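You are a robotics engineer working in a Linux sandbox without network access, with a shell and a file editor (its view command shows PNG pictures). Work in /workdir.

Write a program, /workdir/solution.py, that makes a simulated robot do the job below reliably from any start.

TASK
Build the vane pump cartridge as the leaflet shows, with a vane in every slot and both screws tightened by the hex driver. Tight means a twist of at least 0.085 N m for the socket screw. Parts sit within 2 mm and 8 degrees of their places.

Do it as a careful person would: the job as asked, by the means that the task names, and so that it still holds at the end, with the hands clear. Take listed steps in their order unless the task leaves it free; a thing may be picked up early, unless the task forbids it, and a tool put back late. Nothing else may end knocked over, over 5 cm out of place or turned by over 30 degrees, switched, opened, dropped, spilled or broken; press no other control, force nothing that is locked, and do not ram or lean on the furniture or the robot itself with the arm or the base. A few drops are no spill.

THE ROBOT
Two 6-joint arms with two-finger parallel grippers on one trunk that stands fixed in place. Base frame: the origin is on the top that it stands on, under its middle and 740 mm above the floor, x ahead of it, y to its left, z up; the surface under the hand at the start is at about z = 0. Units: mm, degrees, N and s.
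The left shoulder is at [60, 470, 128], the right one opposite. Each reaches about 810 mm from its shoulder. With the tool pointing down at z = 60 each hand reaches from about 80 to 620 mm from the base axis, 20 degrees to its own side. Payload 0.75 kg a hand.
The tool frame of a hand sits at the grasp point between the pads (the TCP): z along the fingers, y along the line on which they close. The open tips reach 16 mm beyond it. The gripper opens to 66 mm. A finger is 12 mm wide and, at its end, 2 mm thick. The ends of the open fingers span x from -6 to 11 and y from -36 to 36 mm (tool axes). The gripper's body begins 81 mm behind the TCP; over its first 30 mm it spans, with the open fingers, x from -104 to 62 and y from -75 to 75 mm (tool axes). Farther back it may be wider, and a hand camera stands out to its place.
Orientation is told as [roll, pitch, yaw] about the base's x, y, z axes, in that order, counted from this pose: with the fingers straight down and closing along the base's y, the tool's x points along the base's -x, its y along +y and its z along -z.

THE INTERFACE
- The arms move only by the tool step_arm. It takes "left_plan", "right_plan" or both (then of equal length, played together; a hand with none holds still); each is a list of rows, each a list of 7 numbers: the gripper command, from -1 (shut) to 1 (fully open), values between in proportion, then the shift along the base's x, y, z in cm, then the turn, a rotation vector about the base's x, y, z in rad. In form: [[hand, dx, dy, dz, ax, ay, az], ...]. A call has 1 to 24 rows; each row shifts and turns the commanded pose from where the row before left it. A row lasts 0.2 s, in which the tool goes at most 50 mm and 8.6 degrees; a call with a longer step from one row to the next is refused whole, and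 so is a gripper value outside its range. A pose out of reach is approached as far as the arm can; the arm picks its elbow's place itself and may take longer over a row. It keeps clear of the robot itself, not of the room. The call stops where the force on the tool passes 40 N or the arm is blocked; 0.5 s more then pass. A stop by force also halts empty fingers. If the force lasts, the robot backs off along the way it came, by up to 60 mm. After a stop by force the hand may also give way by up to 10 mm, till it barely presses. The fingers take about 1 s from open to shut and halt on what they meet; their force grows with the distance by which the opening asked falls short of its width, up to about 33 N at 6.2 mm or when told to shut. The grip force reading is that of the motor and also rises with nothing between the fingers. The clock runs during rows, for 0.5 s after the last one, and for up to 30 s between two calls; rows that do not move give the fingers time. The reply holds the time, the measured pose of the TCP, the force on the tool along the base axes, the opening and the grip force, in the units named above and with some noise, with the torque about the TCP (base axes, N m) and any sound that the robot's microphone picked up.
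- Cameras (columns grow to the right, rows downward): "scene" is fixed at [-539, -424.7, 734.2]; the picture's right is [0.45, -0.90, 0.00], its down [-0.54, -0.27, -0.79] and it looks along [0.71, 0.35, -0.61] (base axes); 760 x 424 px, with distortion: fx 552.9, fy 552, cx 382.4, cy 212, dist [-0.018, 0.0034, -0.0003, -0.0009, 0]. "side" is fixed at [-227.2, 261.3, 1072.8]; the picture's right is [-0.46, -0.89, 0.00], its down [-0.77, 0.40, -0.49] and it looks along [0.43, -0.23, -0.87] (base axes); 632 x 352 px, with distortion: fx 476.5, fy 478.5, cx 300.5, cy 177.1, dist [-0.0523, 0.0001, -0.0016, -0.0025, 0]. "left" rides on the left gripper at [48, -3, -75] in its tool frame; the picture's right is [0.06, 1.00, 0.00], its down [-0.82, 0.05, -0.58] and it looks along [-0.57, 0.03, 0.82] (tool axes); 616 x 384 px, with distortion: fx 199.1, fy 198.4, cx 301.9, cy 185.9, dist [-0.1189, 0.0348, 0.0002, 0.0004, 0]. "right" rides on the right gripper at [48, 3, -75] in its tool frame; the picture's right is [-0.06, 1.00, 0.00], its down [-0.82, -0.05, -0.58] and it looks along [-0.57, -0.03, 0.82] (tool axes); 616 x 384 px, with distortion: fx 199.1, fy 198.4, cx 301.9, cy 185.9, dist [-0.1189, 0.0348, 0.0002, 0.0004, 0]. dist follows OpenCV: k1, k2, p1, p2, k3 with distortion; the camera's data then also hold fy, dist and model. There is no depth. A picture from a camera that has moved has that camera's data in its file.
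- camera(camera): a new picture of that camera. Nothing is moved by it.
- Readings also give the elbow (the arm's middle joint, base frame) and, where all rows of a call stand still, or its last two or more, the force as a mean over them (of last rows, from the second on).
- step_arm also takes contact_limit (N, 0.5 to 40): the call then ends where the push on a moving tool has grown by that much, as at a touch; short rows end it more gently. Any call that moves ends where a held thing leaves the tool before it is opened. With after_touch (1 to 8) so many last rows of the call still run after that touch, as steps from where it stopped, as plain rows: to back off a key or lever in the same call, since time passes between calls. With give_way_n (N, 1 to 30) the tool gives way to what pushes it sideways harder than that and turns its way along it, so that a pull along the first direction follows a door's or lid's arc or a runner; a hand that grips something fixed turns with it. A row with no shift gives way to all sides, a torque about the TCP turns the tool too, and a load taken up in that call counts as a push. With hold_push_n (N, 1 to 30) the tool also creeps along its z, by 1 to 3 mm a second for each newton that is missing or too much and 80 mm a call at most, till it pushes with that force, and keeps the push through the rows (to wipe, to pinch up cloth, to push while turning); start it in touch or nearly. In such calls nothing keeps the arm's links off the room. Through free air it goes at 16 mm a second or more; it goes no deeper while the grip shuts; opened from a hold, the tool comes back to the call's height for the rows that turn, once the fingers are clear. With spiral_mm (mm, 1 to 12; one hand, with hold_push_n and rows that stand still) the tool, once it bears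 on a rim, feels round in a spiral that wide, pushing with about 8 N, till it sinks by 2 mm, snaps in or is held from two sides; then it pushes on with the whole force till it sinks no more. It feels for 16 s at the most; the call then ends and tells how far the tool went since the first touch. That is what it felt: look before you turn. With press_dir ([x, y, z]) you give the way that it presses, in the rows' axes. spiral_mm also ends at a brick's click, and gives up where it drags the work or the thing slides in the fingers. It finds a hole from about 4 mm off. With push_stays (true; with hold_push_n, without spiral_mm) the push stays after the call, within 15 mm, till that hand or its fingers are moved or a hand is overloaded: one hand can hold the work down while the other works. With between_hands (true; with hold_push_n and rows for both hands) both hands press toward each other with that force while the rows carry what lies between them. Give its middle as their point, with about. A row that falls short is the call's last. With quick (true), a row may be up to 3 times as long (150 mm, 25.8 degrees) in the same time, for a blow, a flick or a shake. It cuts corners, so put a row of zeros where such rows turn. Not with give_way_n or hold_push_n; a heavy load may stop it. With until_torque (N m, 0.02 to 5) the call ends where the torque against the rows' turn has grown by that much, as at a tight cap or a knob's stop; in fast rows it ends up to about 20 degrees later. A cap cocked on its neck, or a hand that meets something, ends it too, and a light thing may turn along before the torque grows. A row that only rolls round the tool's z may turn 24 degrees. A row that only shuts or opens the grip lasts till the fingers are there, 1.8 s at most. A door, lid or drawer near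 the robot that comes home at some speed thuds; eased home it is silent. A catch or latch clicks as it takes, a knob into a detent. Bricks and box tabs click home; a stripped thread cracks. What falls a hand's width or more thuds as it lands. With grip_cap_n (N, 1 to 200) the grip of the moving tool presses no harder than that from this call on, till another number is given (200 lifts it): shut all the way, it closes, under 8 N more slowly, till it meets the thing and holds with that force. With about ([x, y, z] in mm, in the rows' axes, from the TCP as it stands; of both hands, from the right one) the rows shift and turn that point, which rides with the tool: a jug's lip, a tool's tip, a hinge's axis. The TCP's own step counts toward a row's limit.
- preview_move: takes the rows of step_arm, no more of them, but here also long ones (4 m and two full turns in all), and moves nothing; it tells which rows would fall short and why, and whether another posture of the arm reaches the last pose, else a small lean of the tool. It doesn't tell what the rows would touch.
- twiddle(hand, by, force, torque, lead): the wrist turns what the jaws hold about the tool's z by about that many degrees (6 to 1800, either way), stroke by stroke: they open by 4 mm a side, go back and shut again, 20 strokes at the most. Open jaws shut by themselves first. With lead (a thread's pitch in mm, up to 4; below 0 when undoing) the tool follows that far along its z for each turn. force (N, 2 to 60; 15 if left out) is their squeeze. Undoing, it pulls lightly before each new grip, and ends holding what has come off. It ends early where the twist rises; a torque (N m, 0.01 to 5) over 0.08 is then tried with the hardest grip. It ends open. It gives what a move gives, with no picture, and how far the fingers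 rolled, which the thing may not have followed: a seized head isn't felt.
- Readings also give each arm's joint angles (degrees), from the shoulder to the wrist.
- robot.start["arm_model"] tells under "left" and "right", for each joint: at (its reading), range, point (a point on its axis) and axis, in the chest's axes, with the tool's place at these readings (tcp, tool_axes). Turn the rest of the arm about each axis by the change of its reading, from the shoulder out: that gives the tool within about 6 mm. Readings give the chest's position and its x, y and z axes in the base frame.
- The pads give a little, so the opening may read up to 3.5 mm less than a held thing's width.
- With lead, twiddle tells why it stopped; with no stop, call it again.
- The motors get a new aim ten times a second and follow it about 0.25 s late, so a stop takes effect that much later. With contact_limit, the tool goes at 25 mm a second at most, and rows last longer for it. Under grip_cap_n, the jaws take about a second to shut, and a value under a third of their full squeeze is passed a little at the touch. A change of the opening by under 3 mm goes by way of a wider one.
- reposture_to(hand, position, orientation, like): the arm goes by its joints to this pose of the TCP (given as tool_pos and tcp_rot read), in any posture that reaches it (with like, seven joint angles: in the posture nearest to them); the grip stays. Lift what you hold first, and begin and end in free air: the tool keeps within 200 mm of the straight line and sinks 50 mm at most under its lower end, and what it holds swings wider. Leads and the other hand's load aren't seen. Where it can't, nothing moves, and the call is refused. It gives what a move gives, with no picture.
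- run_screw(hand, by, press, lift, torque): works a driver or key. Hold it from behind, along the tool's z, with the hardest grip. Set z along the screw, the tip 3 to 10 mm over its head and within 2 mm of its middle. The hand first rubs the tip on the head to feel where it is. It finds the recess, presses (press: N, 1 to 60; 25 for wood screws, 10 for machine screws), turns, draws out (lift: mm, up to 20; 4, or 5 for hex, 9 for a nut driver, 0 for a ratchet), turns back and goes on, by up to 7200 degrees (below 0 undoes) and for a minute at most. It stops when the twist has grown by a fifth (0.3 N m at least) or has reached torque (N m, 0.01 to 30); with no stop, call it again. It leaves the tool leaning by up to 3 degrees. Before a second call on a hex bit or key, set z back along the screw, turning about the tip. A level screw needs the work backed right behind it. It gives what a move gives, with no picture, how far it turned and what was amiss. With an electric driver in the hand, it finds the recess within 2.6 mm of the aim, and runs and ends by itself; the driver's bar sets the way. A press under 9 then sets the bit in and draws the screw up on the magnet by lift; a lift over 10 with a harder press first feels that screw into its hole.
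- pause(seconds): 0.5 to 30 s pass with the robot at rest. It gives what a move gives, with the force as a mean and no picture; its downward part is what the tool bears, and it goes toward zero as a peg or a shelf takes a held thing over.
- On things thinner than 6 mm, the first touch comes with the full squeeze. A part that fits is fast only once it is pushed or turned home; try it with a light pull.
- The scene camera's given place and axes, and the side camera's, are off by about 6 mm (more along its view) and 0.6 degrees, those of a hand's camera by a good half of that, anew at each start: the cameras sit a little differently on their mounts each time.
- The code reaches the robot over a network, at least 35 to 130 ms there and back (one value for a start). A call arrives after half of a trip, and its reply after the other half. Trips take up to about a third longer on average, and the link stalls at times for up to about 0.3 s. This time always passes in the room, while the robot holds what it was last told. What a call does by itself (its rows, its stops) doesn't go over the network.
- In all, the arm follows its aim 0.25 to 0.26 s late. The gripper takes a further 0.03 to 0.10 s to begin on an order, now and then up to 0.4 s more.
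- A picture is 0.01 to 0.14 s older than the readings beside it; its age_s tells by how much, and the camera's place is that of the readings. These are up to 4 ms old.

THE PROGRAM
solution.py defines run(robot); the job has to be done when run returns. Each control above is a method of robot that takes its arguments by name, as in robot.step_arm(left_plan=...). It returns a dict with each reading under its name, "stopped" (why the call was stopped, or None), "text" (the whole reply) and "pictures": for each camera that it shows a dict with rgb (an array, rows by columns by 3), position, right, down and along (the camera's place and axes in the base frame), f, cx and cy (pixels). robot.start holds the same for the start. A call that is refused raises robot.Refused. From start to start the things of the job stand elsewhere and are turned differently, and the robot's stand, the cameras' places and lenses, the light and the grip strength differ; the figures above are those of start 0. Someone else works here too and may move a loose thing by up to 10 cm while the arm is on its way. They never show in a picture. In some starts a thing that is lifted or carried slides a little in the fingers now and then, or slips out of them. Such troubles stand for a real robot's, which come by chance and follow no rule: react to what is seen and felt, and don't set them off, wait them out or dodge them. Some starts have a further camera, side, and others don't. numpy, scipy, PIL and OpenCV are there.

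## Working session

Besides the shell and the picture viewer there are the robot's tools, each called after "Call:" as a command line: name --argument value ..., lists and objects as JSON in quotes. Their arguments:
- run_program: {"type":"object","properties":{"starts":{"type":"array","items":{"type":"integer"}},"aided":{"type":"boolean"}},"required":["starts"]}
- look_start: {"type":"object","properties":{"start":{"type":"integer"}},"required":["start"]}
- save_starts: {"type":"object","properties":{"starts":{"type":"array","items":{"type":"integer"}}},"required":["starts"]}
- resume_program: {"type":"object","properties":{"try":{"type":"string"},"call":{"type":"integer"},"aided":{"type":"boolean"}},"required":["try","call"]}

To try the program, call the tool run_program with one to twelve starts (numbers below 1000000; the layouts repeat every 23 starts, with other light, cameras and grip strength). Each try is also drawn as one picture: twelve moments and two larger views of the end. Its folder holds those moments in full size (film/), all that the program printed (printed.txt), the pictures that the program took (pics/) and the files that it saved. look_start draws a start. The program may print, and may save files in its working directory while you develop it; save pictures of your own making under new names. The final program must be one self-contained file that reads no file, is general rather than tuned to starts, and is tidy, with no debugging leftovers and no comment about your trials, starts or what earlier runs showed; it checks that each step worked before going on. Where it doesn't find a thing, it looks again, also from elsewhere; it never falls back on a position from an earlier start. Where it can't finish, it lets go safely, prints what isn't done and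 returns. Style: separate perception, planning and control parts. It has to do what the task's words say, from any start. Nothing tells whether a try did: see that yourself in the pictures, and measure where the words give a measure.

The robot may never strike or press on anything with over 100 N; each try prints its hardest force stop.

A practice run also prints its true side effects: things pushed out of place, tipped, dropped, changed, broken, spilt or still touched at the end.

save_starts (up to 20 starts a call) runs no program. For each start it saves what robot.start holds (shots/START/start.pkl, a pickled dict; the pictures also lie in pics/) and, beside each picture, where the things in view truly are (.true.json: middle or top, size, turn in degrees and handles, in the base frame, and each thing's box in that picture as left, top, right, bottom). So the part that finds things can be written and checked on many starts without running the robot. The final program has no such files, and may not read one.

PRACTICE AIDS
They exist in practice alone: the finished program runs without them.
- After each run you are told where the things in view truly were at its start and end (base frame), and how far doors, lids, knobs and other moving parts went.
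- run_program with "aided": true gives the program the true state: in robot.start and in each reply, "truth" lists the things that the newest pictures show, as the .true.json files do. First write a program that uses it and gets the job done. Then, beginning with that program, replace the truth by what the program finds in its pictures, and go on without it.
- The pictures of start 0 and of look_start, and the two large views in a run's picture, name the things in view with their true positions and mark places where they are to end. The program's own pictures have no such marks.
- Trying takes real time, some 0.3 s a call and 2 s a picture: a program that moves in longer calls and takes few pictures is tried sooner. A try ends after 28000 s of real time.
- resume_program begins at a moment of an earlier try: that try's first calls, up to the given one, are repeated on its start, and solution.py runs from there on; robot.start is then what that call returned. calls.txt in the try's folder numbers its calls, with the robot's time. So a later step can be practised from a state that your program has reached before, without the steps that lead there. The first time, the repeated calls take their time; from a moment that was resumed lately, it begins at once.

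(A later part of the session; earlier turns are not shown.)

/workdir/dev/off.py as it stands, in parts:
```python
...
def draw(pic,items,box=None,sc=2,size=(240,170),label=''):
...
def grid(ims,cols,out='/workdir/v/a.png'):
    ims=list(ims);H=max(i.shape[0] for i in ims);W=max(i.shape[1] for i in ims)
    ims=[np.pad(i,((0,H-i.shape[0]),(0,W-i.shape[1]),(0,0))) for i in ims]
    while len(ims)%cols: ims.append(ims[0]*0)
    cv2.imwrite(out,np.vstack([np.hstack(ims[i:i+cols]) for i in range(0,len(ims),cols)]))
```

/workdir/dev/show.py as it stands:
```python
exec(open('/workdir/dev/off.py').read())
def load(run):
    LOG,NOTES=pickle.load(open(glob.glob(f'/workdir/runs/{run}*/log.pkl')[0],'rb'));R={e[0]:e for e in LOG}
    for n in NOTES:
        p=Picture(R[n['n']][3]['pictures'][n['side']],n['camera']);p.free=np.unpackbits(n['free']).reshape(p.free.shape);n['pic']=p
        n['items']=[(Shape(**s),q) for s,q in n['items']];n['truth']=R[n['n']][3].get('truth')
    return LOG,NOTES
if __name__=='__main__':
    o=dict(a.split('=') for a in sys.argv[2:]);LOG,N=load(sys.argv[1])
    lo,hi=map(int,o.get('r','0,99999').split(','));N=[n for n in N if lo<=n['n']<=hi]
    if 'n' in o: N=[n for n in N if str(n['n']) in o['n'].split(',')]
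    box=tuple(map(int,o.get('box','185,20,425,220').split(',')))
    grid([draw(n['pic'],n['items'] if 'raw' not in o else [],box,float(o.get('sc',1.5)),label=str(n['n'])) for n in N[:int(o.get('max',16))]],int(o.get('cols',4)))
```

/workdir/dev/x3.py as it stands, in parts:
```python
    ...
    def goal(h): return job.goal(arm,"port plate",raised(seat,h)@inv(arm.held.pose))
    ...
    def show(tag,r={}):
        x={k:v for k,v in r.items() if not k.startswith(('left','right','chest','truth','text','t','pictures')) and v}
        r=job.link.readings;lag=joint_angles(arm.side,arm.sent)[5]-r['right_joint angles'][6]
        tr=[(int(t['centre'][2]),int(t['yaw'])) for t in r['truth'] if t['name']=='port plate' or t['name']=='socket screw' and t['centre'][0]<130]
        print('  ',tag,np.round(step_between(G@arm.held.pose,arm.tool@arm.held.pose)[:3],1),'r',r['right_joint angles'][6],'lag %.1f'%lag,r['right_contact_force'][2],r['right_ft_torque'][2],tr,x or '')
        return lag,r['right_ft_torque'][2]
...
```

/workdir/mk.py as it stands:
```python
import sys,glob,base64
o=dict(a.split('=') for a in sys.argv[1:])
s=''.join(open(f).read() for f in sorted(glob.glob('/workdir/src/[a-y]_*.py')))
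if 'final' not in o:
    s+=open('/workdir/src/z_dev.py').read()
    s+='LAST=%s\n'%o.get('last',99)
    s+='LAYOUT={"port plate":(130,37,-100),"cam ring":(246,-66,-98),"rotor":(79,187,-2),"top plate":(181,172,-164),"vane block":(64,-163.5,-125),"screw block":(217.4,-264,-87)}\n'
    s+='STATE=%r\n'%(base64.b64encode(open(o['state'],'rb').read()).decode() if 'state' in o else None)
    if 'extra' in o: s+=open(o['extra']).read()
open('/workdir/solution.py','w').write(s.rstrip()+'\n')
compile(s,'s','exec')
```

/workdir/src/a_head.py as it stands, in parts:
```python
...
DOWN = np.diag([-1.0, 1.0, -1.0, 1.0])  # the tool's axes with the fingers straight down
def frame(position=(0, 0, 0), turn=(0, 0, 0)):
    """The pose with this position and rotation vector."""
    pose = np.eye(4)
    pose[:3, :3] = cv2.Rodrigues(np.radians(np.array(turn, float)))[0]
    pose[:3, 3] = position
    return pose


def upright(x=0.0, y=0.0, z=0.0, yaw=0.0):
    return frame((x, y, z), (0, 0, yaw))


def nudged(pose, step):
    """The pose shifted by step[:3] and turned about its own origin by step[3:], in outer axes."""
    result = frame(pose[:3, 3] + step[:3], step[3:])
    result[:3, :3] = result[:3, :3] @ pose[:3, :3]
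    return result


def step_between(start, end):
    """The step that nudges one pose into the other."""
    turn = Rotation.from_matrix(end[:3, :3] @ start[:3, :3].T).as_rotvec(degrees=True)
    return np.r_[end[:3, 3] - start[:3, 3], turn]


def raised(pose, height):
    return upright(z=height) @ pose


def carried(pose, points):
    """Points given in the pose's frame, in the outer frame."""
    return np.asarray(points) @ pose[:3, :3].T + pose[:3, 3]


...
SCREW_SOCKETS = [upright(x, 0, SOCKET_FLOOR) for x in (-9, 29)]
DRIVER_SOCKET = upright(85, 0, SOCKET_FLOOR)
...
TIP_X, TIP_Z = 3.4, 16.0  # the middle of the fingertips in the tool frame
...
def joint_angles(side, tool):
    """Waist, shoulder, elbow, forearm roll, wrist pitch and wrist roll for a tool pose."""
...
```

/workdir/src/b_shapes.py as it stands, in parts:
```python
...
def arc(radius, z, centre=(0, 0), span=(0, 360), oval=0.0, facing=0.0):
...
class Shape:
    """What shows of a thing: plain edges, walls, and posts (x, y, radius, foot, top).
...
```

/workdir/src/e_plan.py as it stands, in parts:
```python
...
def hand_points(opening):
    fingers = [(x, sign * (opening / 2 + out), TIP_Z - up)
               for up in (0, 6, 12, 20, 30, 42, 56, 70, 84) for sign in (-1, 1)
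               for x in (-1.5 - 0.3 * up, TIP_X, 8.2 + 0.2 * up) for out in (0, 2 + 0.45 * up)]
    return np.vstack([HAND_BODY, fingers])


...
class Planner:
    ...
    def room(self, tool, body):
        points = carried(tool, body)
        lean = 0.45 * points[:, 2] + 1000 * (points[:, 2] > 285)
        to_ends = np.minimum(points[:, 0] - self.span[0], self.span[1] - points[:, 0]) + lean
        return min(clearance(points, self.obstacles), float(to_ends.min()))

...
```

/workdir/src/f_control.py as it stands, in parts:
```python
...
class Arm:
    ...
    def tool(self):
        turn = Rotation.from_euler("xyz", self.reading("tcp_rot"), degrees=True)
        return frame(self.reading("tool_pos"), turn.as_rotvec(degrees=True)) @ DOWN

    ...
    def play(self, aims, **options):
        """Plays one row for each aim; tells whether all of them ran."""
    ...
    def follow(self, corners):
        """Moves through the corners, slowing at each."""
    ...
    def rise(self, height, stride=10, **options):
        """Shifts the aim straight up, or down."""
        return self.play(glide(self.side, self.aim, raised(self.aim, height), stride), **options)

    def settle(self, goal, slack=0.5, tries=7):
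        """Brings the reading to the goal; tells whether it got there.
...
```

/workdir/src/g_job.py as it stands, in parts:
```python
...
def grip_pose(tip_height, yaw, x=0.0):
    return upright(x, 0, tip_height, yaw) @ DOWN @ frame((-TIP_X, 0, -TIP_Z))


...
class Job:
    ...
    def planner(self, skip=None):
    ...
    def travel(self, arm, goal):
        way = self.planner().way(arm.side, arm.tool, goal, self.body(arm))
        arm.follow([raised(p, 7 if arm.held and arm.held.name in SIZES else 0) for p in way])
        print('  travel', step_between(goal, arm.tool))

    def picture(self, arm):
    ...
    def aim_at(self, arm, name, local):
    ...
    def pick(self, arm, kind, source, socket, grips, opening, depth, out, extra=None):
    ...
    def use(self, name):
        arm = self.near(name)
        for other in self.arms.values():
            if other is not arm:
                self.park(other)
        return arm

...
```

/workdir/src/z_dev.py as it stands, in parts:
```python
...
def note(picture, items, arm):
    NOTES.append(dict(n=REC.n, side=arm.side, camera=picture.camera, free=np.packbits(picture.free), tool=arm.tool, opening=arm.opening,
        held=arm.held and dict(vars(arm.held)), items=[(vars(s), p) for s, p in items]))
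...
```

View /workdir/v/a.png

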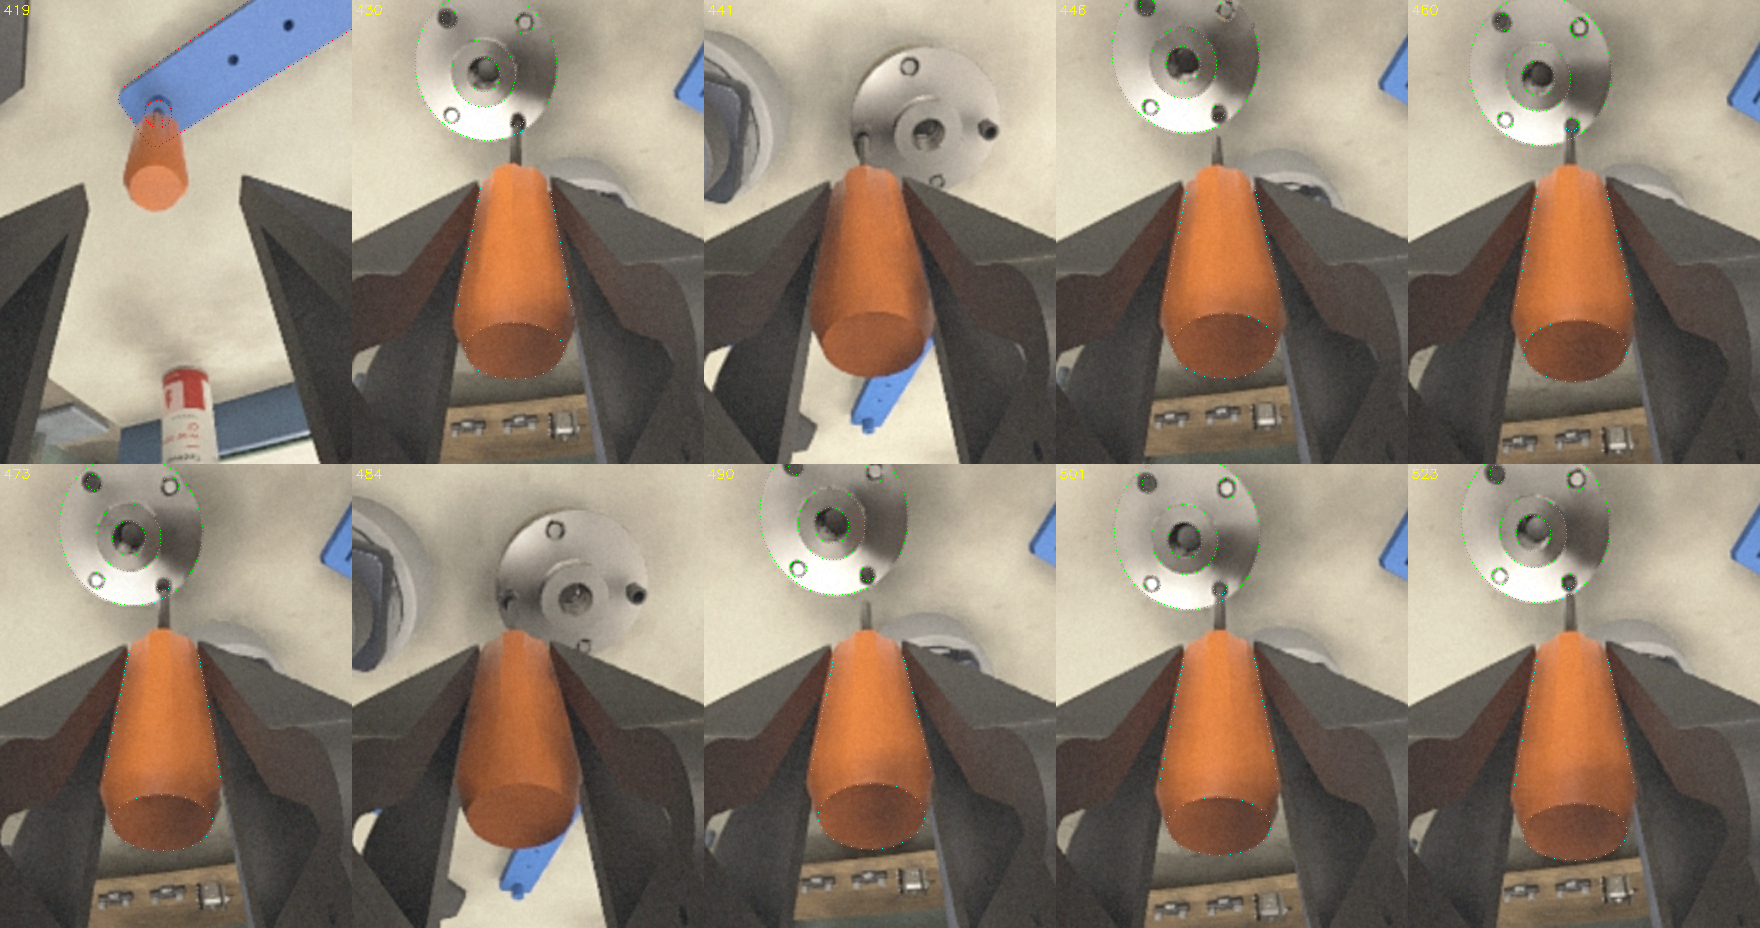

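```bash
cd /workdir && python3 dev/show.py 018 box=270,90,335,155 sc=6 cols=5 max=15 raw=1 && cp v/a.png v/b.png && grep -n "INSERT screw" -B3 -A12 runs/013*/printed.txt | head -50; python3 dev/show.py 013 r=385,416 box=250,110,350,210 sc=5 cols=4 max=8 raw=1
```

```text
146-  look screw block 130 138 [ 0.1  -1.11 -0.73  0.41 -0.36  0.39] [1.84 1.94 0.97 0.41 0.39 0.8 ]
147-  gripped 8.4 33.2 moved [-0.2  -0.2  -0.4  -0.09  0.05  0.  ] held [-0.83  0.24 -0.46 -0.01 -0.04 -0.04]
148-  lifted 8.4 [-0.1  0.3 31.1]
149:INSERT screw
150- choose port plate [6, 6, 7, 8, 8, 8, 8, 9, 9, 9, 1005, 1005, 7, 7, 7, 6, 6, 6]
151-  travel [  3.46  -0.36 -11.11  -0.57  -0.1   -0.15]
152-  look port plate 177 237 [-0.59 -0.24 -0.37  0.34  0.39 -0.34] [2.   2.1  0.86 0.35 0.33 0.91]
153-  above [-0.08 -0.56 -1.5  -0.19  0.1  -0.29] [1.0, 5.7, 3.1]
154-   down 6 [-0.08 -0.86 -9.3  -0.1   0.15 -0.39] [-0.7, 3.9, 4.7] 8.4
155-   down 16 [  0.02  -0.46 -20.    -0.68   0.18  -0.37] [-0.2, 3.0, 4.1] 8.4
156-   down 26 [  0.12  -0.76 -29.5   -0.68   0.18  -0.37] [0.0, 2.8, 4.9] 8.4
157-   down 28.5 [  0.22  -1.06 -32.3   -0.68   0.18  -0.37] [1.7, 3.7, 4.1] 8.4
158-  look port plate 195 263 [ 0.29 -0.54  0.07  0.16  0.33 -1.09] [1.53 1.53 0.39 0.27 0.27 2.01]
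159-== step 17 screw [1] call 390 t 604.9
160-PICK screw
161- choose screw block [27, 34, 156, 165, 167, 165, 169, 166, 166, 163, 152, 174, 183, 174, 153, 164, 167, 167, 171, 166, 168, 1003, 157, 35]
--
163-  look screw block 157 178 [-0.24 -0.07  0.38 -0.24  0.04 -0.07] [2.05 2.08 1.24 0.42 0.42 0.83]
164-  gripped 8.8 33.1 moved [ 0.   -0.2  -0.5   0.19  0.3   0.  ] held [ 0.05  0.56 -0.28 -0.2  -0.19  0.2 ]
165-  lifted 8.8 [-0.1  0.6 31.2]
166:INSERT screw
167- choose port plate [1006, 9, 13, 9, 4, 8, 7, 6, 10, 15, 10, 15, 13, 17, 161, 157, 27, 11]
168-  travel [ 1.52  4.33 -6.03 -0.61 -0.69 -0.34]
169-  look port plate 138 193 [-1.07  0.95  0.73  0.41  0.12  0.01] [1.73 1.83 0.84 0.34 0.32 0.8 ]
170-  above [-0.12  0.13 -0.53  0.17 -0.08  0.08] [-0.3, 2.8, 4.5]
171-   down 6 [ 0.18 -0.37 -6.43  0.17 -0.08  0.08] [-0.8, 2.1, 4.7] 8.6
172-   down 16 [  0.08  -1.07 -16.53   0.17  -0.08   0.08] [-0.3, 1.6, 5.6] 8.6
173-   down 26 [  0.58  -0.27 -25.63   0.26  -0.11   0.07] [-0.4, 2.4, 5.3] 8.6
174-   down 32.4 [ -0.32  -0.87 -31.93   0.24   0.11   0.08] [-0.3, 1.0, 3.3] 8.8
175-  look port plate 237 323 [-0.16 -0.44  0.31  0.07 -0.08  0.83] [1.51 1.52 0.41 0.26 0.25 2.02]
176-== end call 416 t 645.8
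```

View /workdir/v/b.png

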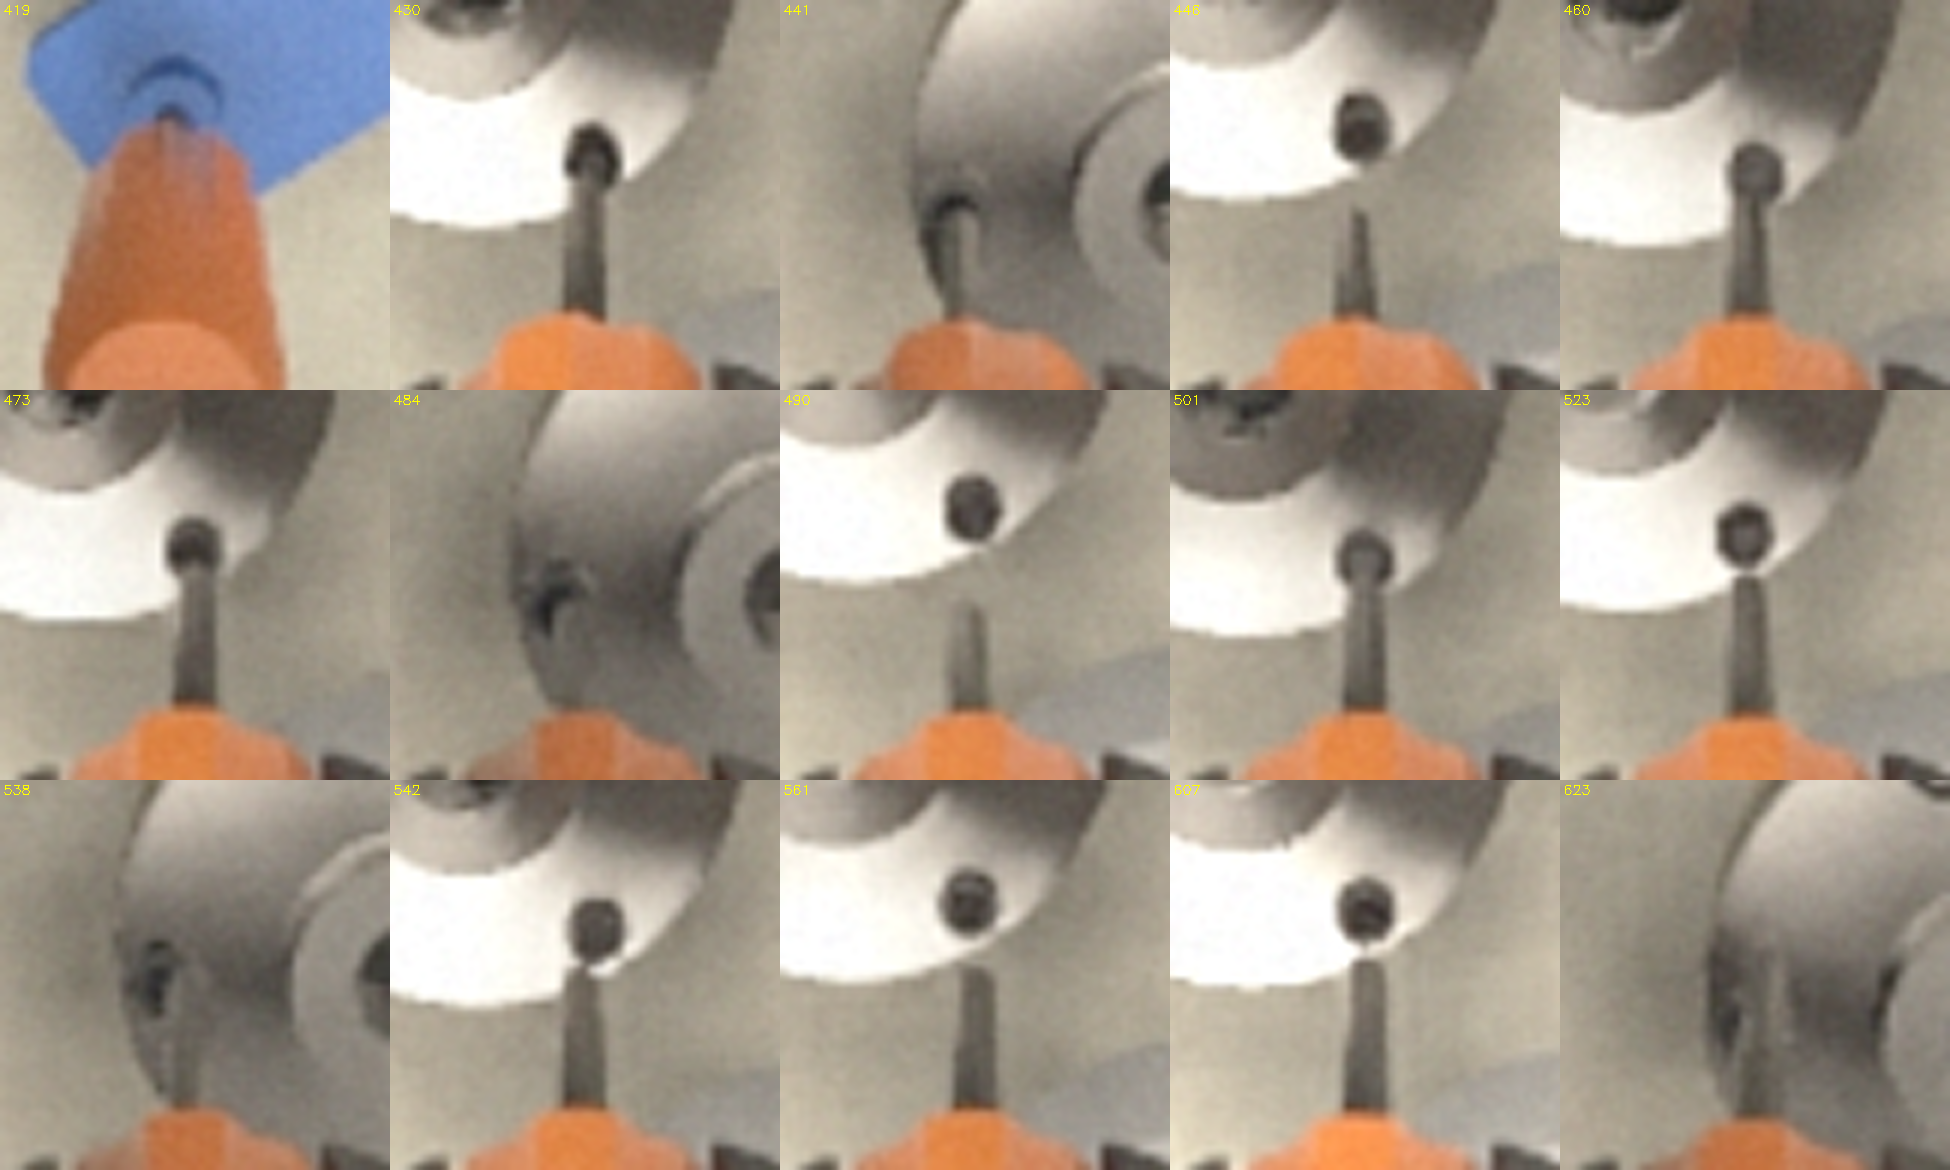

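View /workdir/v/a.png

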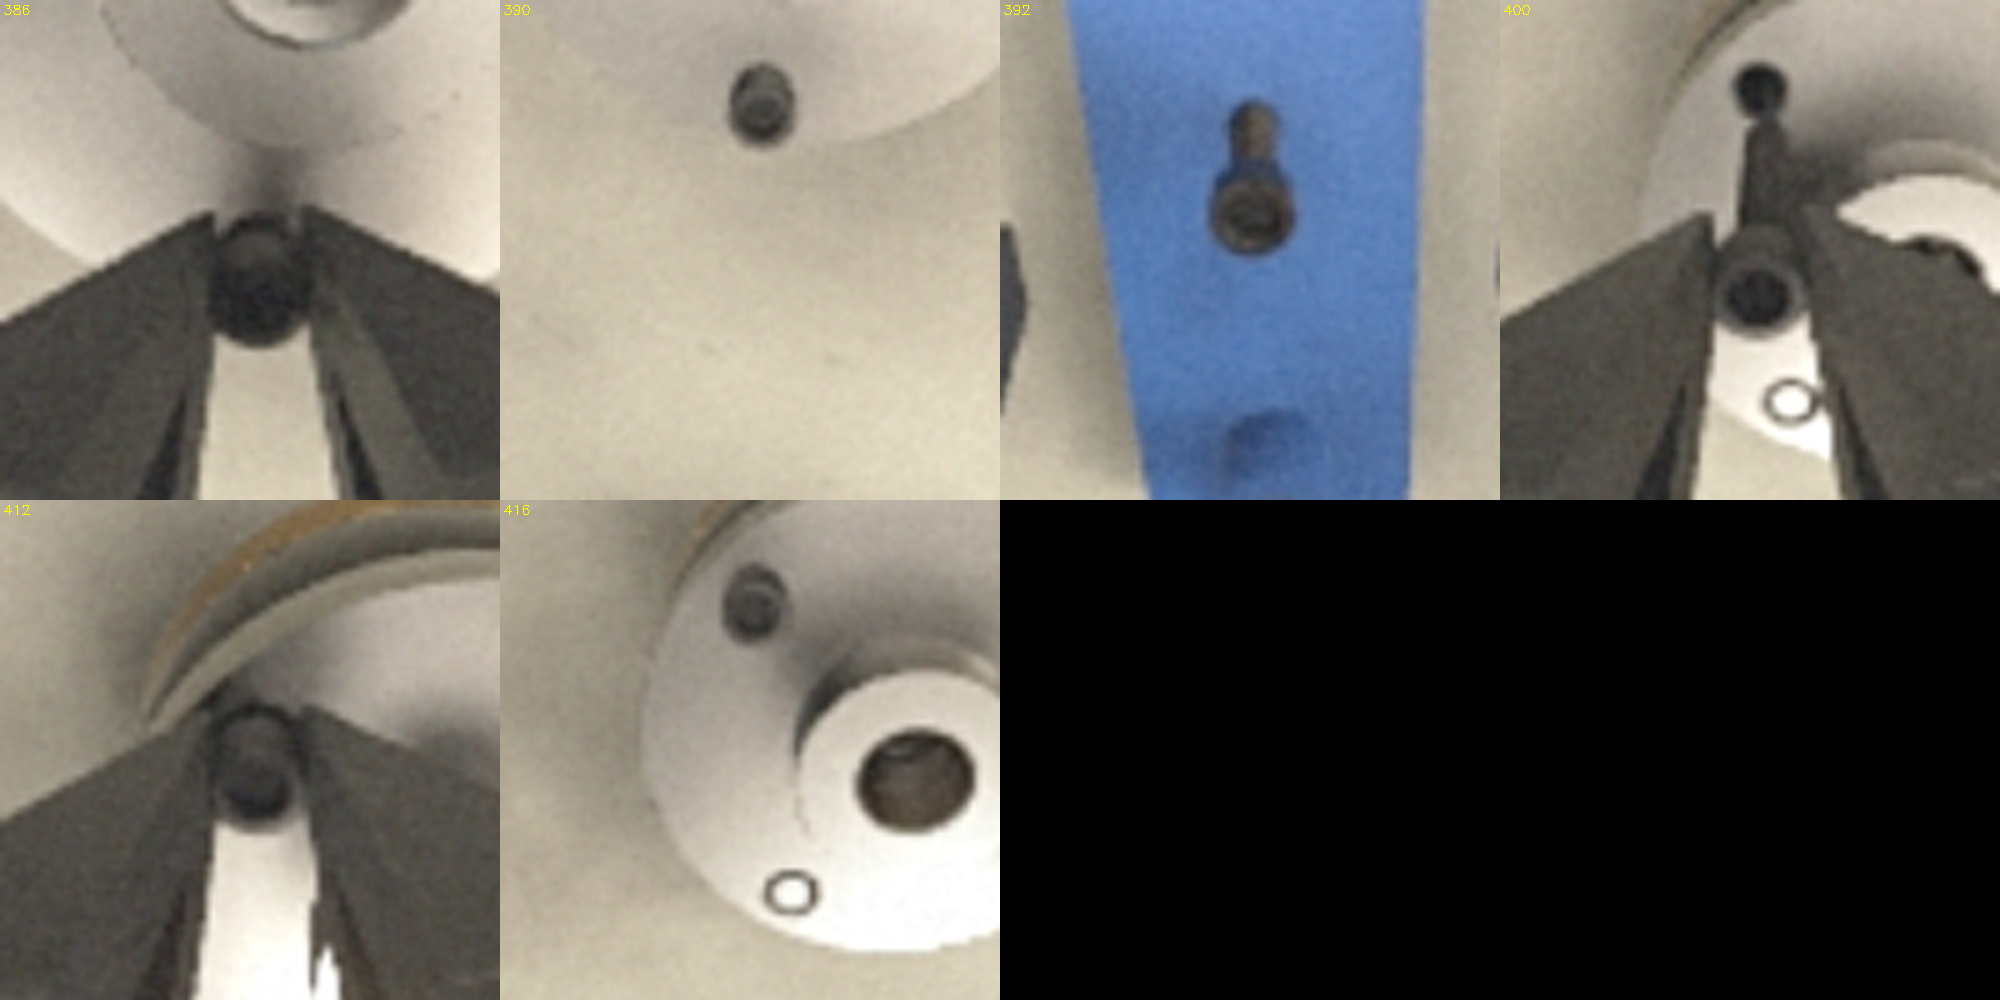

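```bash
cd /workdir && cat > dev/x4.py <<'EOF'
def EXTRA(job):
    arm=job.use("screw block");L=job.arms['left']
    P=job.places['screw block'].pose
    local=SCREW_SOCKETS[0]@grip_pose(33,0)
    local=min([SCREW_SOCKETS[0]@grip_pose(33,a) for a in (90,270)],key=lambda l:(P@l)[0,0])
    arm.asked_opening=66
    job.travel(arm,job.goal(arm,'screw block',raised(local,100)));job.aim_at(arm,'screw block',raised(local,100))
    head=(job.goal(arm,'screw block',raised(local,100))@inv(raised(local,100))@SCREW_SOCKETS[0]@upright(z=42))[:3,3];print(head)
    R0=arm.tool.copy()
    for pitch,d in((35,110),(55,70),(62,50)):
        T=R0@frame(turn=(0,pitch,0));T[:3,3]+=head+(0,0,d)-(T@arm.mount)[:3,3]
        print(T[:3,3],joint_angles('right',T),job.planner().room(T,hand_points(66)),carried(T,hand_points(66))[:,2].min())
        arm.follow([raised(T,15)]);arm.settle(T,2,2);note(job.picture(arm),[],arm)
    arm.rise(100);arm.follow([raised(R0,40)])
    job.pick(arm,"hex driver","screw block",DRIVER_SOCKET,[grip_pose(92,a)@frame((TIP_X,0,0)) for a in range(15,360,30)],44,42,30)
    job.stock["hex driver"].pop();arm.rise(60)
    T=upright(220,-20,130+108,0)@DOWN
    arm.follow([T]);arm.settle(T,2,2);note(job.picture(arm),[],arm)
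    for d in (110,70,45):
        M=np.eye(4);M[:3,0]=(0,0,1);M[:3,2]=(0,-1,0);M[:3,1]=np.cross(M[:3,2],M[:3,0])
        M[:3,3]=np.array((220,-20+d,130+d*.25))-(M@L.mount)[:3,3]
        print(joint_angles('left',M))
        if d==110:
            A=upright(220,130,200,90)@DOWN;L.follow([A,A@frame(turn=(0,45,0))])
            L.asked_opening=66
            s=step_between(L.aim,M);L.play([nudged(L.aim,s*k/10) for k in range(1,11)])
        else: L.play([nudged(L.aim,step_between(L.tool,M)*k/3) for k in (1,2,3,3)])
        note(job.picture(L),[],L)
EOF
python3 mk.py last=1 extra=dev/x4.py
```

```text
(no output)
```

Call:
run_program --starts '[0]' --aided true

```text
start 0: the program ran to its end; ended at 63 s after 41 calls; force stops 7, the hardest at 55 N; side effects: wv driver is still touched; wv top is still touched; picture: runs/019_start0/film.png
truly, at the start (base frame, mm): port plate middle [130.0, 37.0, 16.0], turned -100.0 degrees; cam ring middle [246.0, -66.0, 10.0], turned -98.0 degrees; slotted rotor middle [79.0, 187.0, 10.0], turned -2.0 degrees; top plate middle [181.0, 172.0, 12.0], turned -164.0 degrees; vane middle [86.0, -96.0, 14.0], turned -35.0 degrees; vane middle [67.0, -124.0, 14.0], turned -35.0 degrees; vane middle [47.0, -151.0, 14.0], turned -35.0 degrees; vane middle [27.0, -179.0, 14.0], turned -35.0 degrees; vane middle [8.0, -207.0, 14.0], turned -35.0 degrees; vane middle [120.0, -120.0, 14.0], turned -35.0 degrees; vane middle [101.0, -148.0, 14.0], turned -35.0 degrees; vane middle [81.0, -176.0, 14.0], turned -35.0 degrees; vane middle [62.0, -203.0, 14.0], turned -35.0 degrees; vane middle [42.0, -231.0, 14.0], turned -35.0 degrees; locating pin middle [213.0, -179.0, 24.0], turned -87.0 degrees; locating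 pin middle [215.0, -217.0, 24.0], turned -87.0 degrees
truly, at the end (base frame, mm): port plate middle [130.0, 37.0, 16.0], turned -100.0 degrees; cam ring middle [246.0, -66.0, 10.0], turned -98.0 degrees; slotted rotor middle [79.0, 187.0, 10.0], turned -2.0 degrees; top plate middle [193.0, 130.0, 12.0], turned -172.0 degrees; vane middle [86.0, -96.0, 14.0], turned -35.0 degrees; vane middle [67.0, -124.0, 14.0], turned -35.0 degrees; vane middle [47.0, -151.0, 14.0], turned -35.0 degrees; vane middle [27.0, -179.0, 14.0], turned -35.0 degrees; vane middle [8.0, -207.0, 14.0], turned -35.0 degrees; vane middle [120.0, -120.0, 14.0], turned -35.0 degrees; vane middle [101.0, -148.0, 14.0], turned -35.0 degrees; vane middle [81.0, -176.0, 14.0], turned -35.0 degrees; vane middle [62.0, -203.0, 14.0], turned -35.0 degrees; vane middle [42.0, -231.0, 14.0], turned -35.0 degrees; locating pin middle [213.0, -179.0, 24.0], turned -87.0 degrees; locating pin middle [215.0, -217.0, 24.0], turned -90.0 degrees
== step 0 calibrate [] call 0 t 0.0
left [-1.18 -2.42 -6.22  0.    0.23 -0.1 ]
right [ 3.07  0.18 -0.63  0.05  0.08 -0.21]
== end call 6 t 8.6
  travel [-2.22 -0.07 -0.3  -0.39 -0.22  0.1 ]
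  look screw block 244 281 [-5.42  0.91  0.85  0.42  0.86 -2.22] [12.1  13.38  5.78  2.18  1.95  4.1 ]
[ 212.46 -254.44   46.92]
[ 211.49 -257.18   66.35] [ 39.42   9.2  118.67  20.16  81.9   28.04] -5.316343968252312 52.244993915517604
[ 180.63 -258.87   32.19] [ 37.71  22.78 118.53  27.81  88.36  20.64] -29.26283515261906 4.518896259394772
   !! 14 step_arm ['stopped in row 5 (right hand): the force on the tool passed its limit at 40 N (the readings are from after the stop); the commanded pose is now the measured one']
[ 170.56 -259.44   16.73] [ 37.47  28.79 118.02  29.96  90.22  17.82] -40.49170364984708 -27.99921973520837
   !! 17 step_arm ['stopped in row 2 (right hand): the force on the tool passed its limit at 40 N (the readings are from after the stop); the commanded pose is now the measured one']
   !! 18 step_arm ['stopped in row 3 (right hand): the force on the tool passed its limit at 55 N (the readings are from after the stop); the commanded pose is now the measured one']
   !! 19 step_arm ['stopped in row 4 (right hand): the force on the tool passed its limit at 46 N (the readings are from after the stop); the commanded pose is now the measured one']
PICK hex driver
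 choose screw block [1, 1, 0, 0, 0, 1, 1, 2, 2, 3, 1002, 2]
  travel [-1.37  0.61 -3.33 -0.3   0.05  0.62]
  look screw block 224 282 [1.38 0.18 0.69 0.1  0.31 0.12] [4.44 3.04 1.94 0.58 0.61 0.8 ]
  gripped 22.0 32.9 moved [ 0.6  -0.4  -0.7  -0.12  0.07  0.  ] held [ 0.1   1.01  0.19 -0.27  0.03  0.07]
  lifted 22.0 [ 0.1 -0.1 46.2]
[ -59.38   23.12  131.07 -146.67   68.    -13.84]
   !! 36 step_arm ['stopped in row 10 (left hand): the force on the tool passed its limit at 40 N (the readings are from after the stop); the commanded pose is now the measured one']
[ -62.83   28.3   123.11 -149.69   64.8   -13.98]
   !! 38 step_arm ['stopped in row 4 (left hand): the force on the tool passed its limit at 40 N (the readings are from after the stop); the commanded pose is now the measured one']
[ -64.64   31.57  117.8  -151.15   62.59  -14.23]
   !! 40 step_arm ['stopped in row 3 (left hand): the force on the tool passed its limit at 40 N (the readings are from after the stop); the commanded pose is now the measured one']
```

```bash
cd /workdir && python3 dev/show.py 019 box=0,0,616,384 sc=1 cols=3 raw=1
```

```text
(no output)
```

View /workdir/v/a.png

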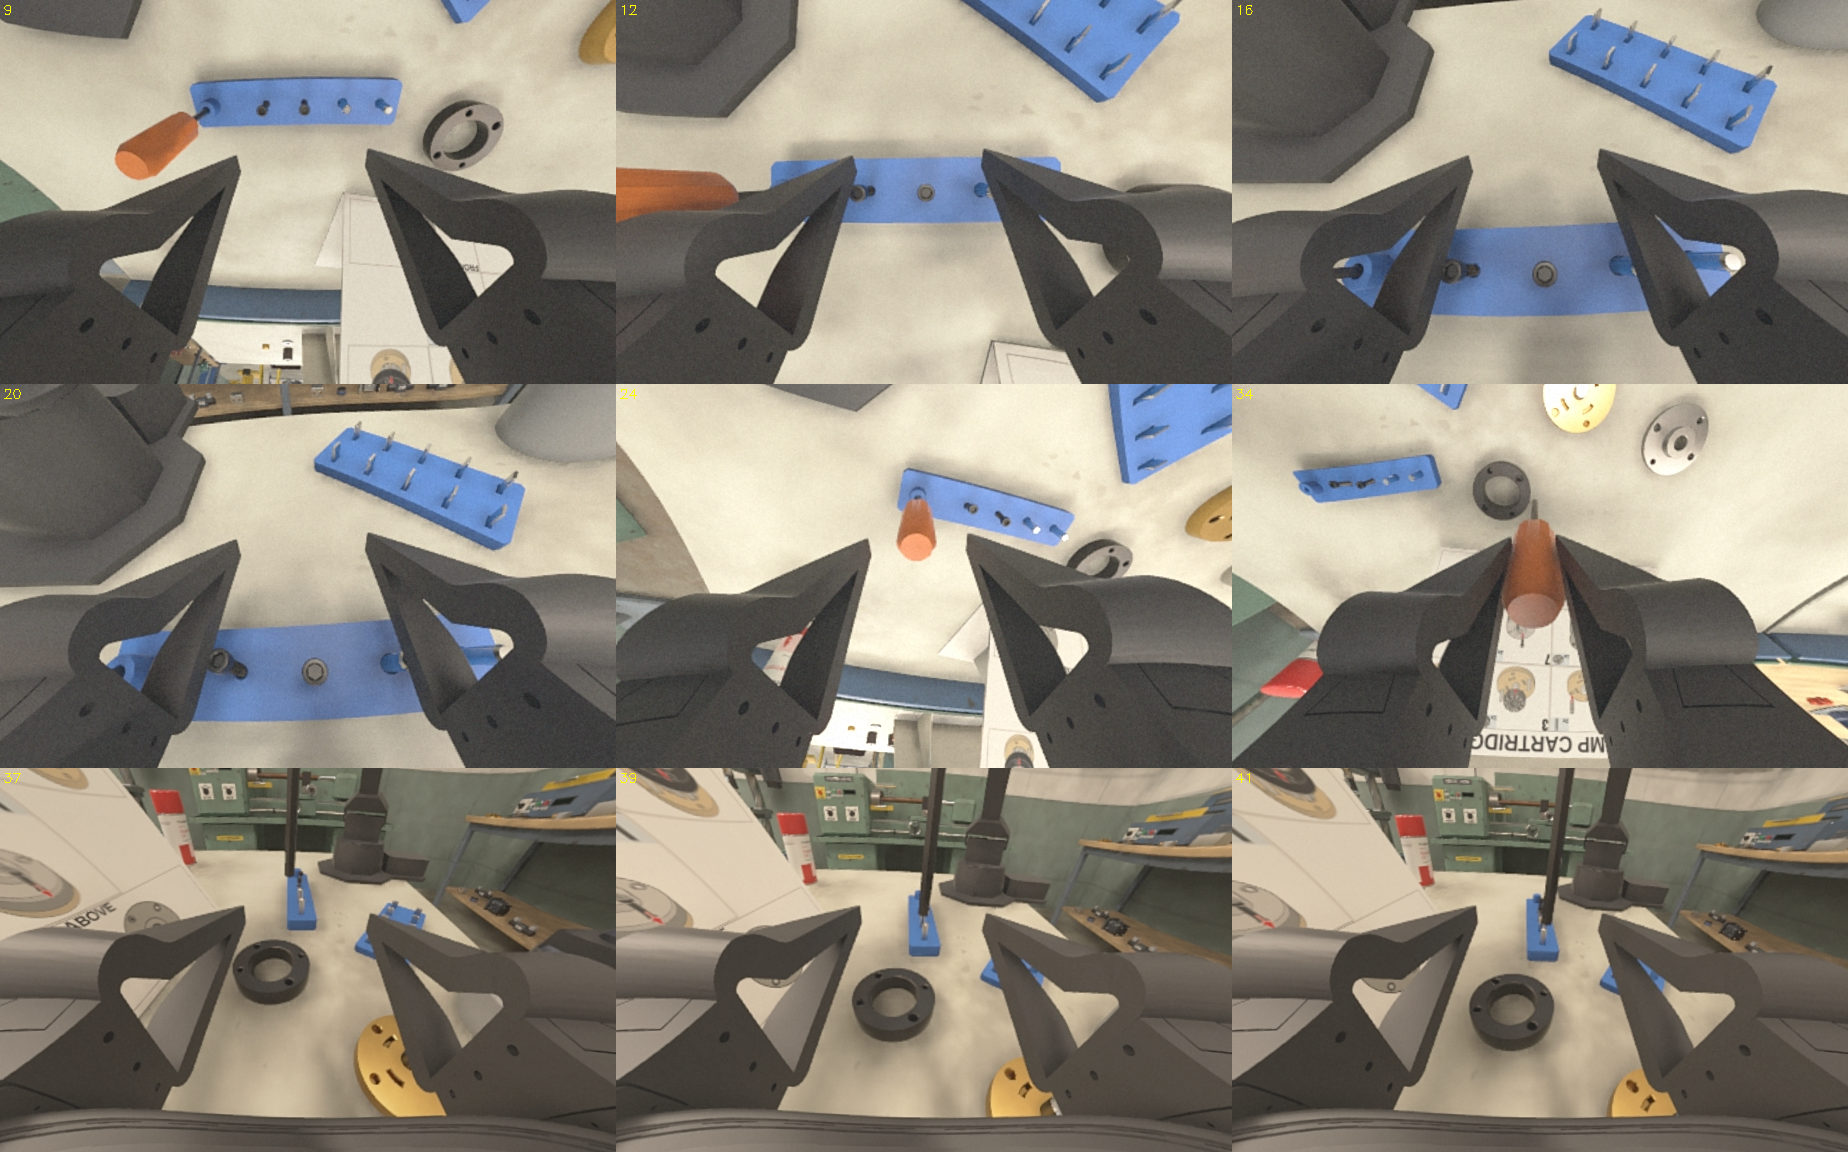

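```bash
cd /workdir && cat > /tmp/z.py <<'EOF'
exec(open('/workdir/dev/show.py').read().split("if __name__")[0])
LOG,N=load('019');N={n['n']:n for n in N}
ims=[]
for k,(u,v) in ((12,(310,192)),(16,(313,274)),(20,(314,287)),(37,(290,100)),(39,(309,140)),(41,(316,148))):
    ims.append(draw(N[k]['pic'],[],(u-20,v-20,u+20,v+20),14,label=str(k)));print(N[k]['camera'][:3,3])
grid(ims,3)
EOF
python3 /tmp/z.py
```

```text
[ 212.15 -254.06  155.67]
[ 211.99 -250.89  129.38]
[ 216.58 -251.74  128.88]
[221.77  92.4  169.75]
[230.48  72.73 173.28]
[233.93  66.76 173.65]
```

View /workdir/v/a.png

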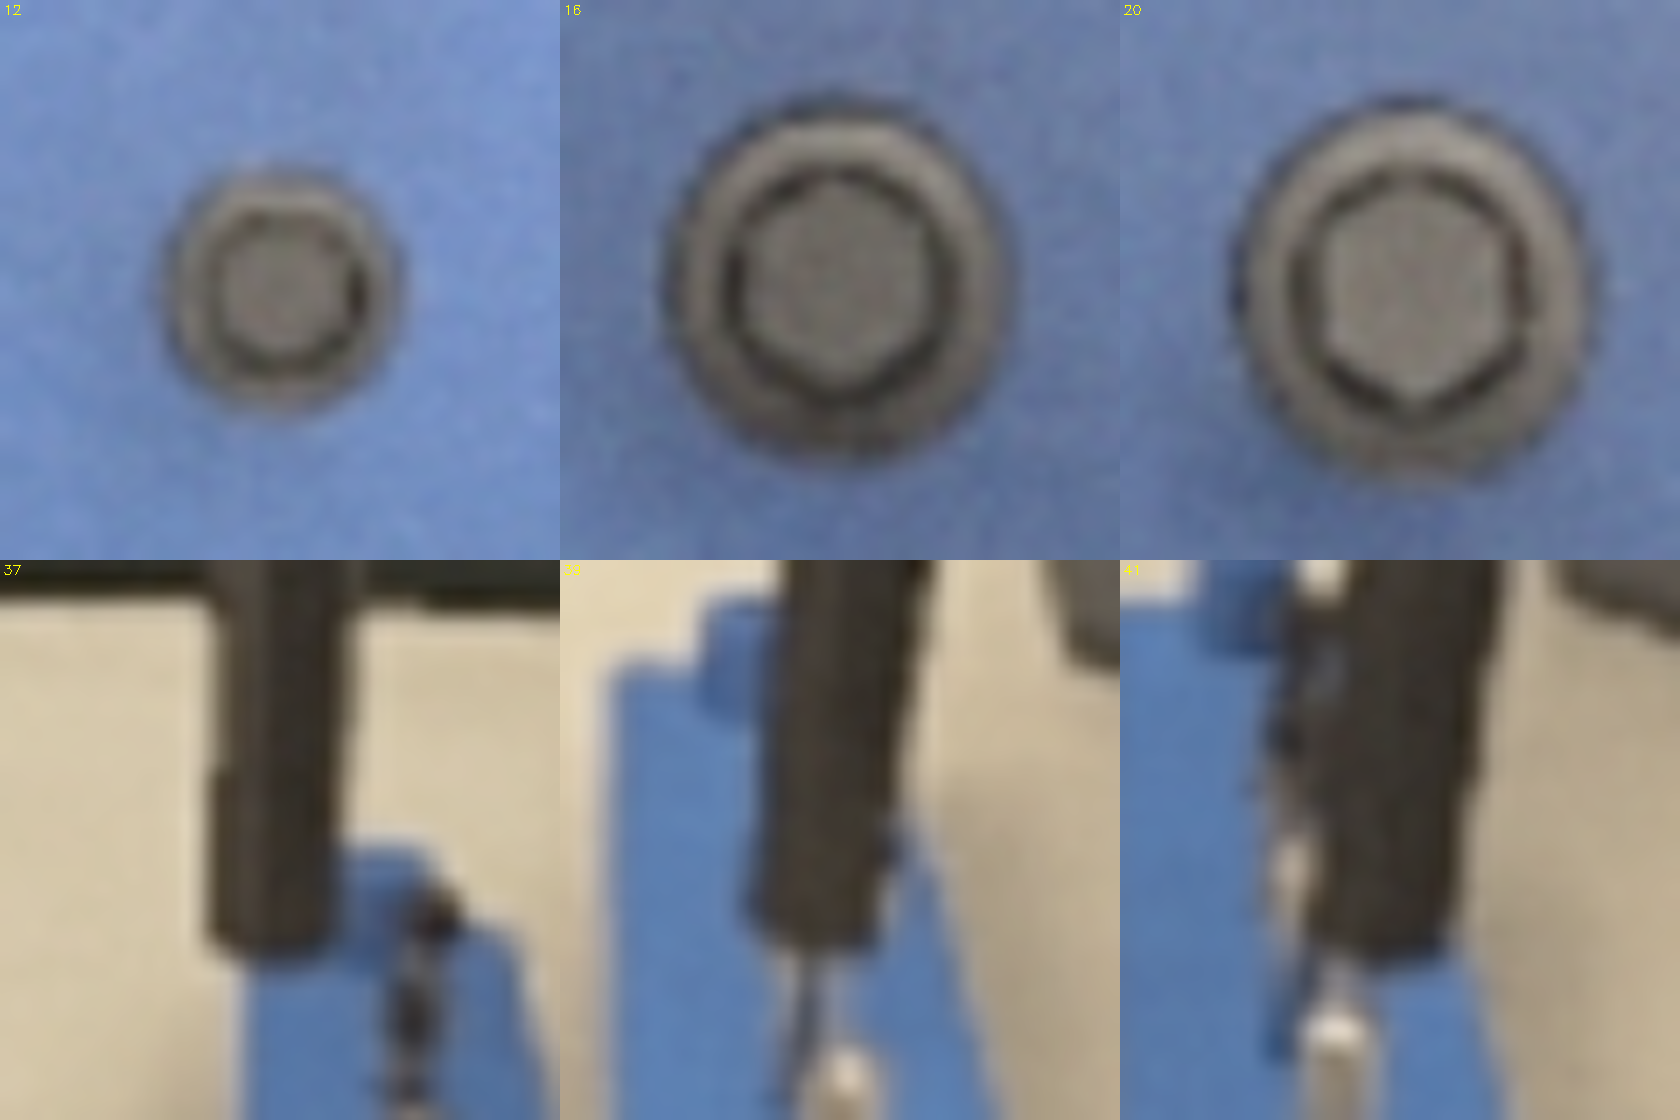

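```bash
cd /workdir && cat > /tmp/z.py <<'EOF'
exec(open('/workdir/dev/show.py').read().split("if __name__")[0])
LOG,N=load('019');N={n['n']:n for n in N}
D=Shape([arc(2.7,0,facing=1),arc(9,62),arc(12,72),arc(12,128),arc(9,134)],posts=[(0,0,2.7,0,62)])
ims=[]
for k,box in ((9,(100,80,240,200)),(24,(230,80,370,200))):
    P=N[k]['items'][0][1]@DRIVER_SOCKET
    ims.append(draw(N[k]['pic'],[(D,P)],box,6,label=str(k)))
n=N[34];ims.append(draw(n['pic'],[(D,n['tool']@n['held']['pose'])],(232,105,372,255),6))
n=N[12];ims.append(draw(n['pic'],[],(0,130,140,250),6))
grid(ims,2)
print([t for t in N[9]['truth'] if 'driver' in t['name']])
EOF
python3 /tmp/z.py
```

```text
[]
```

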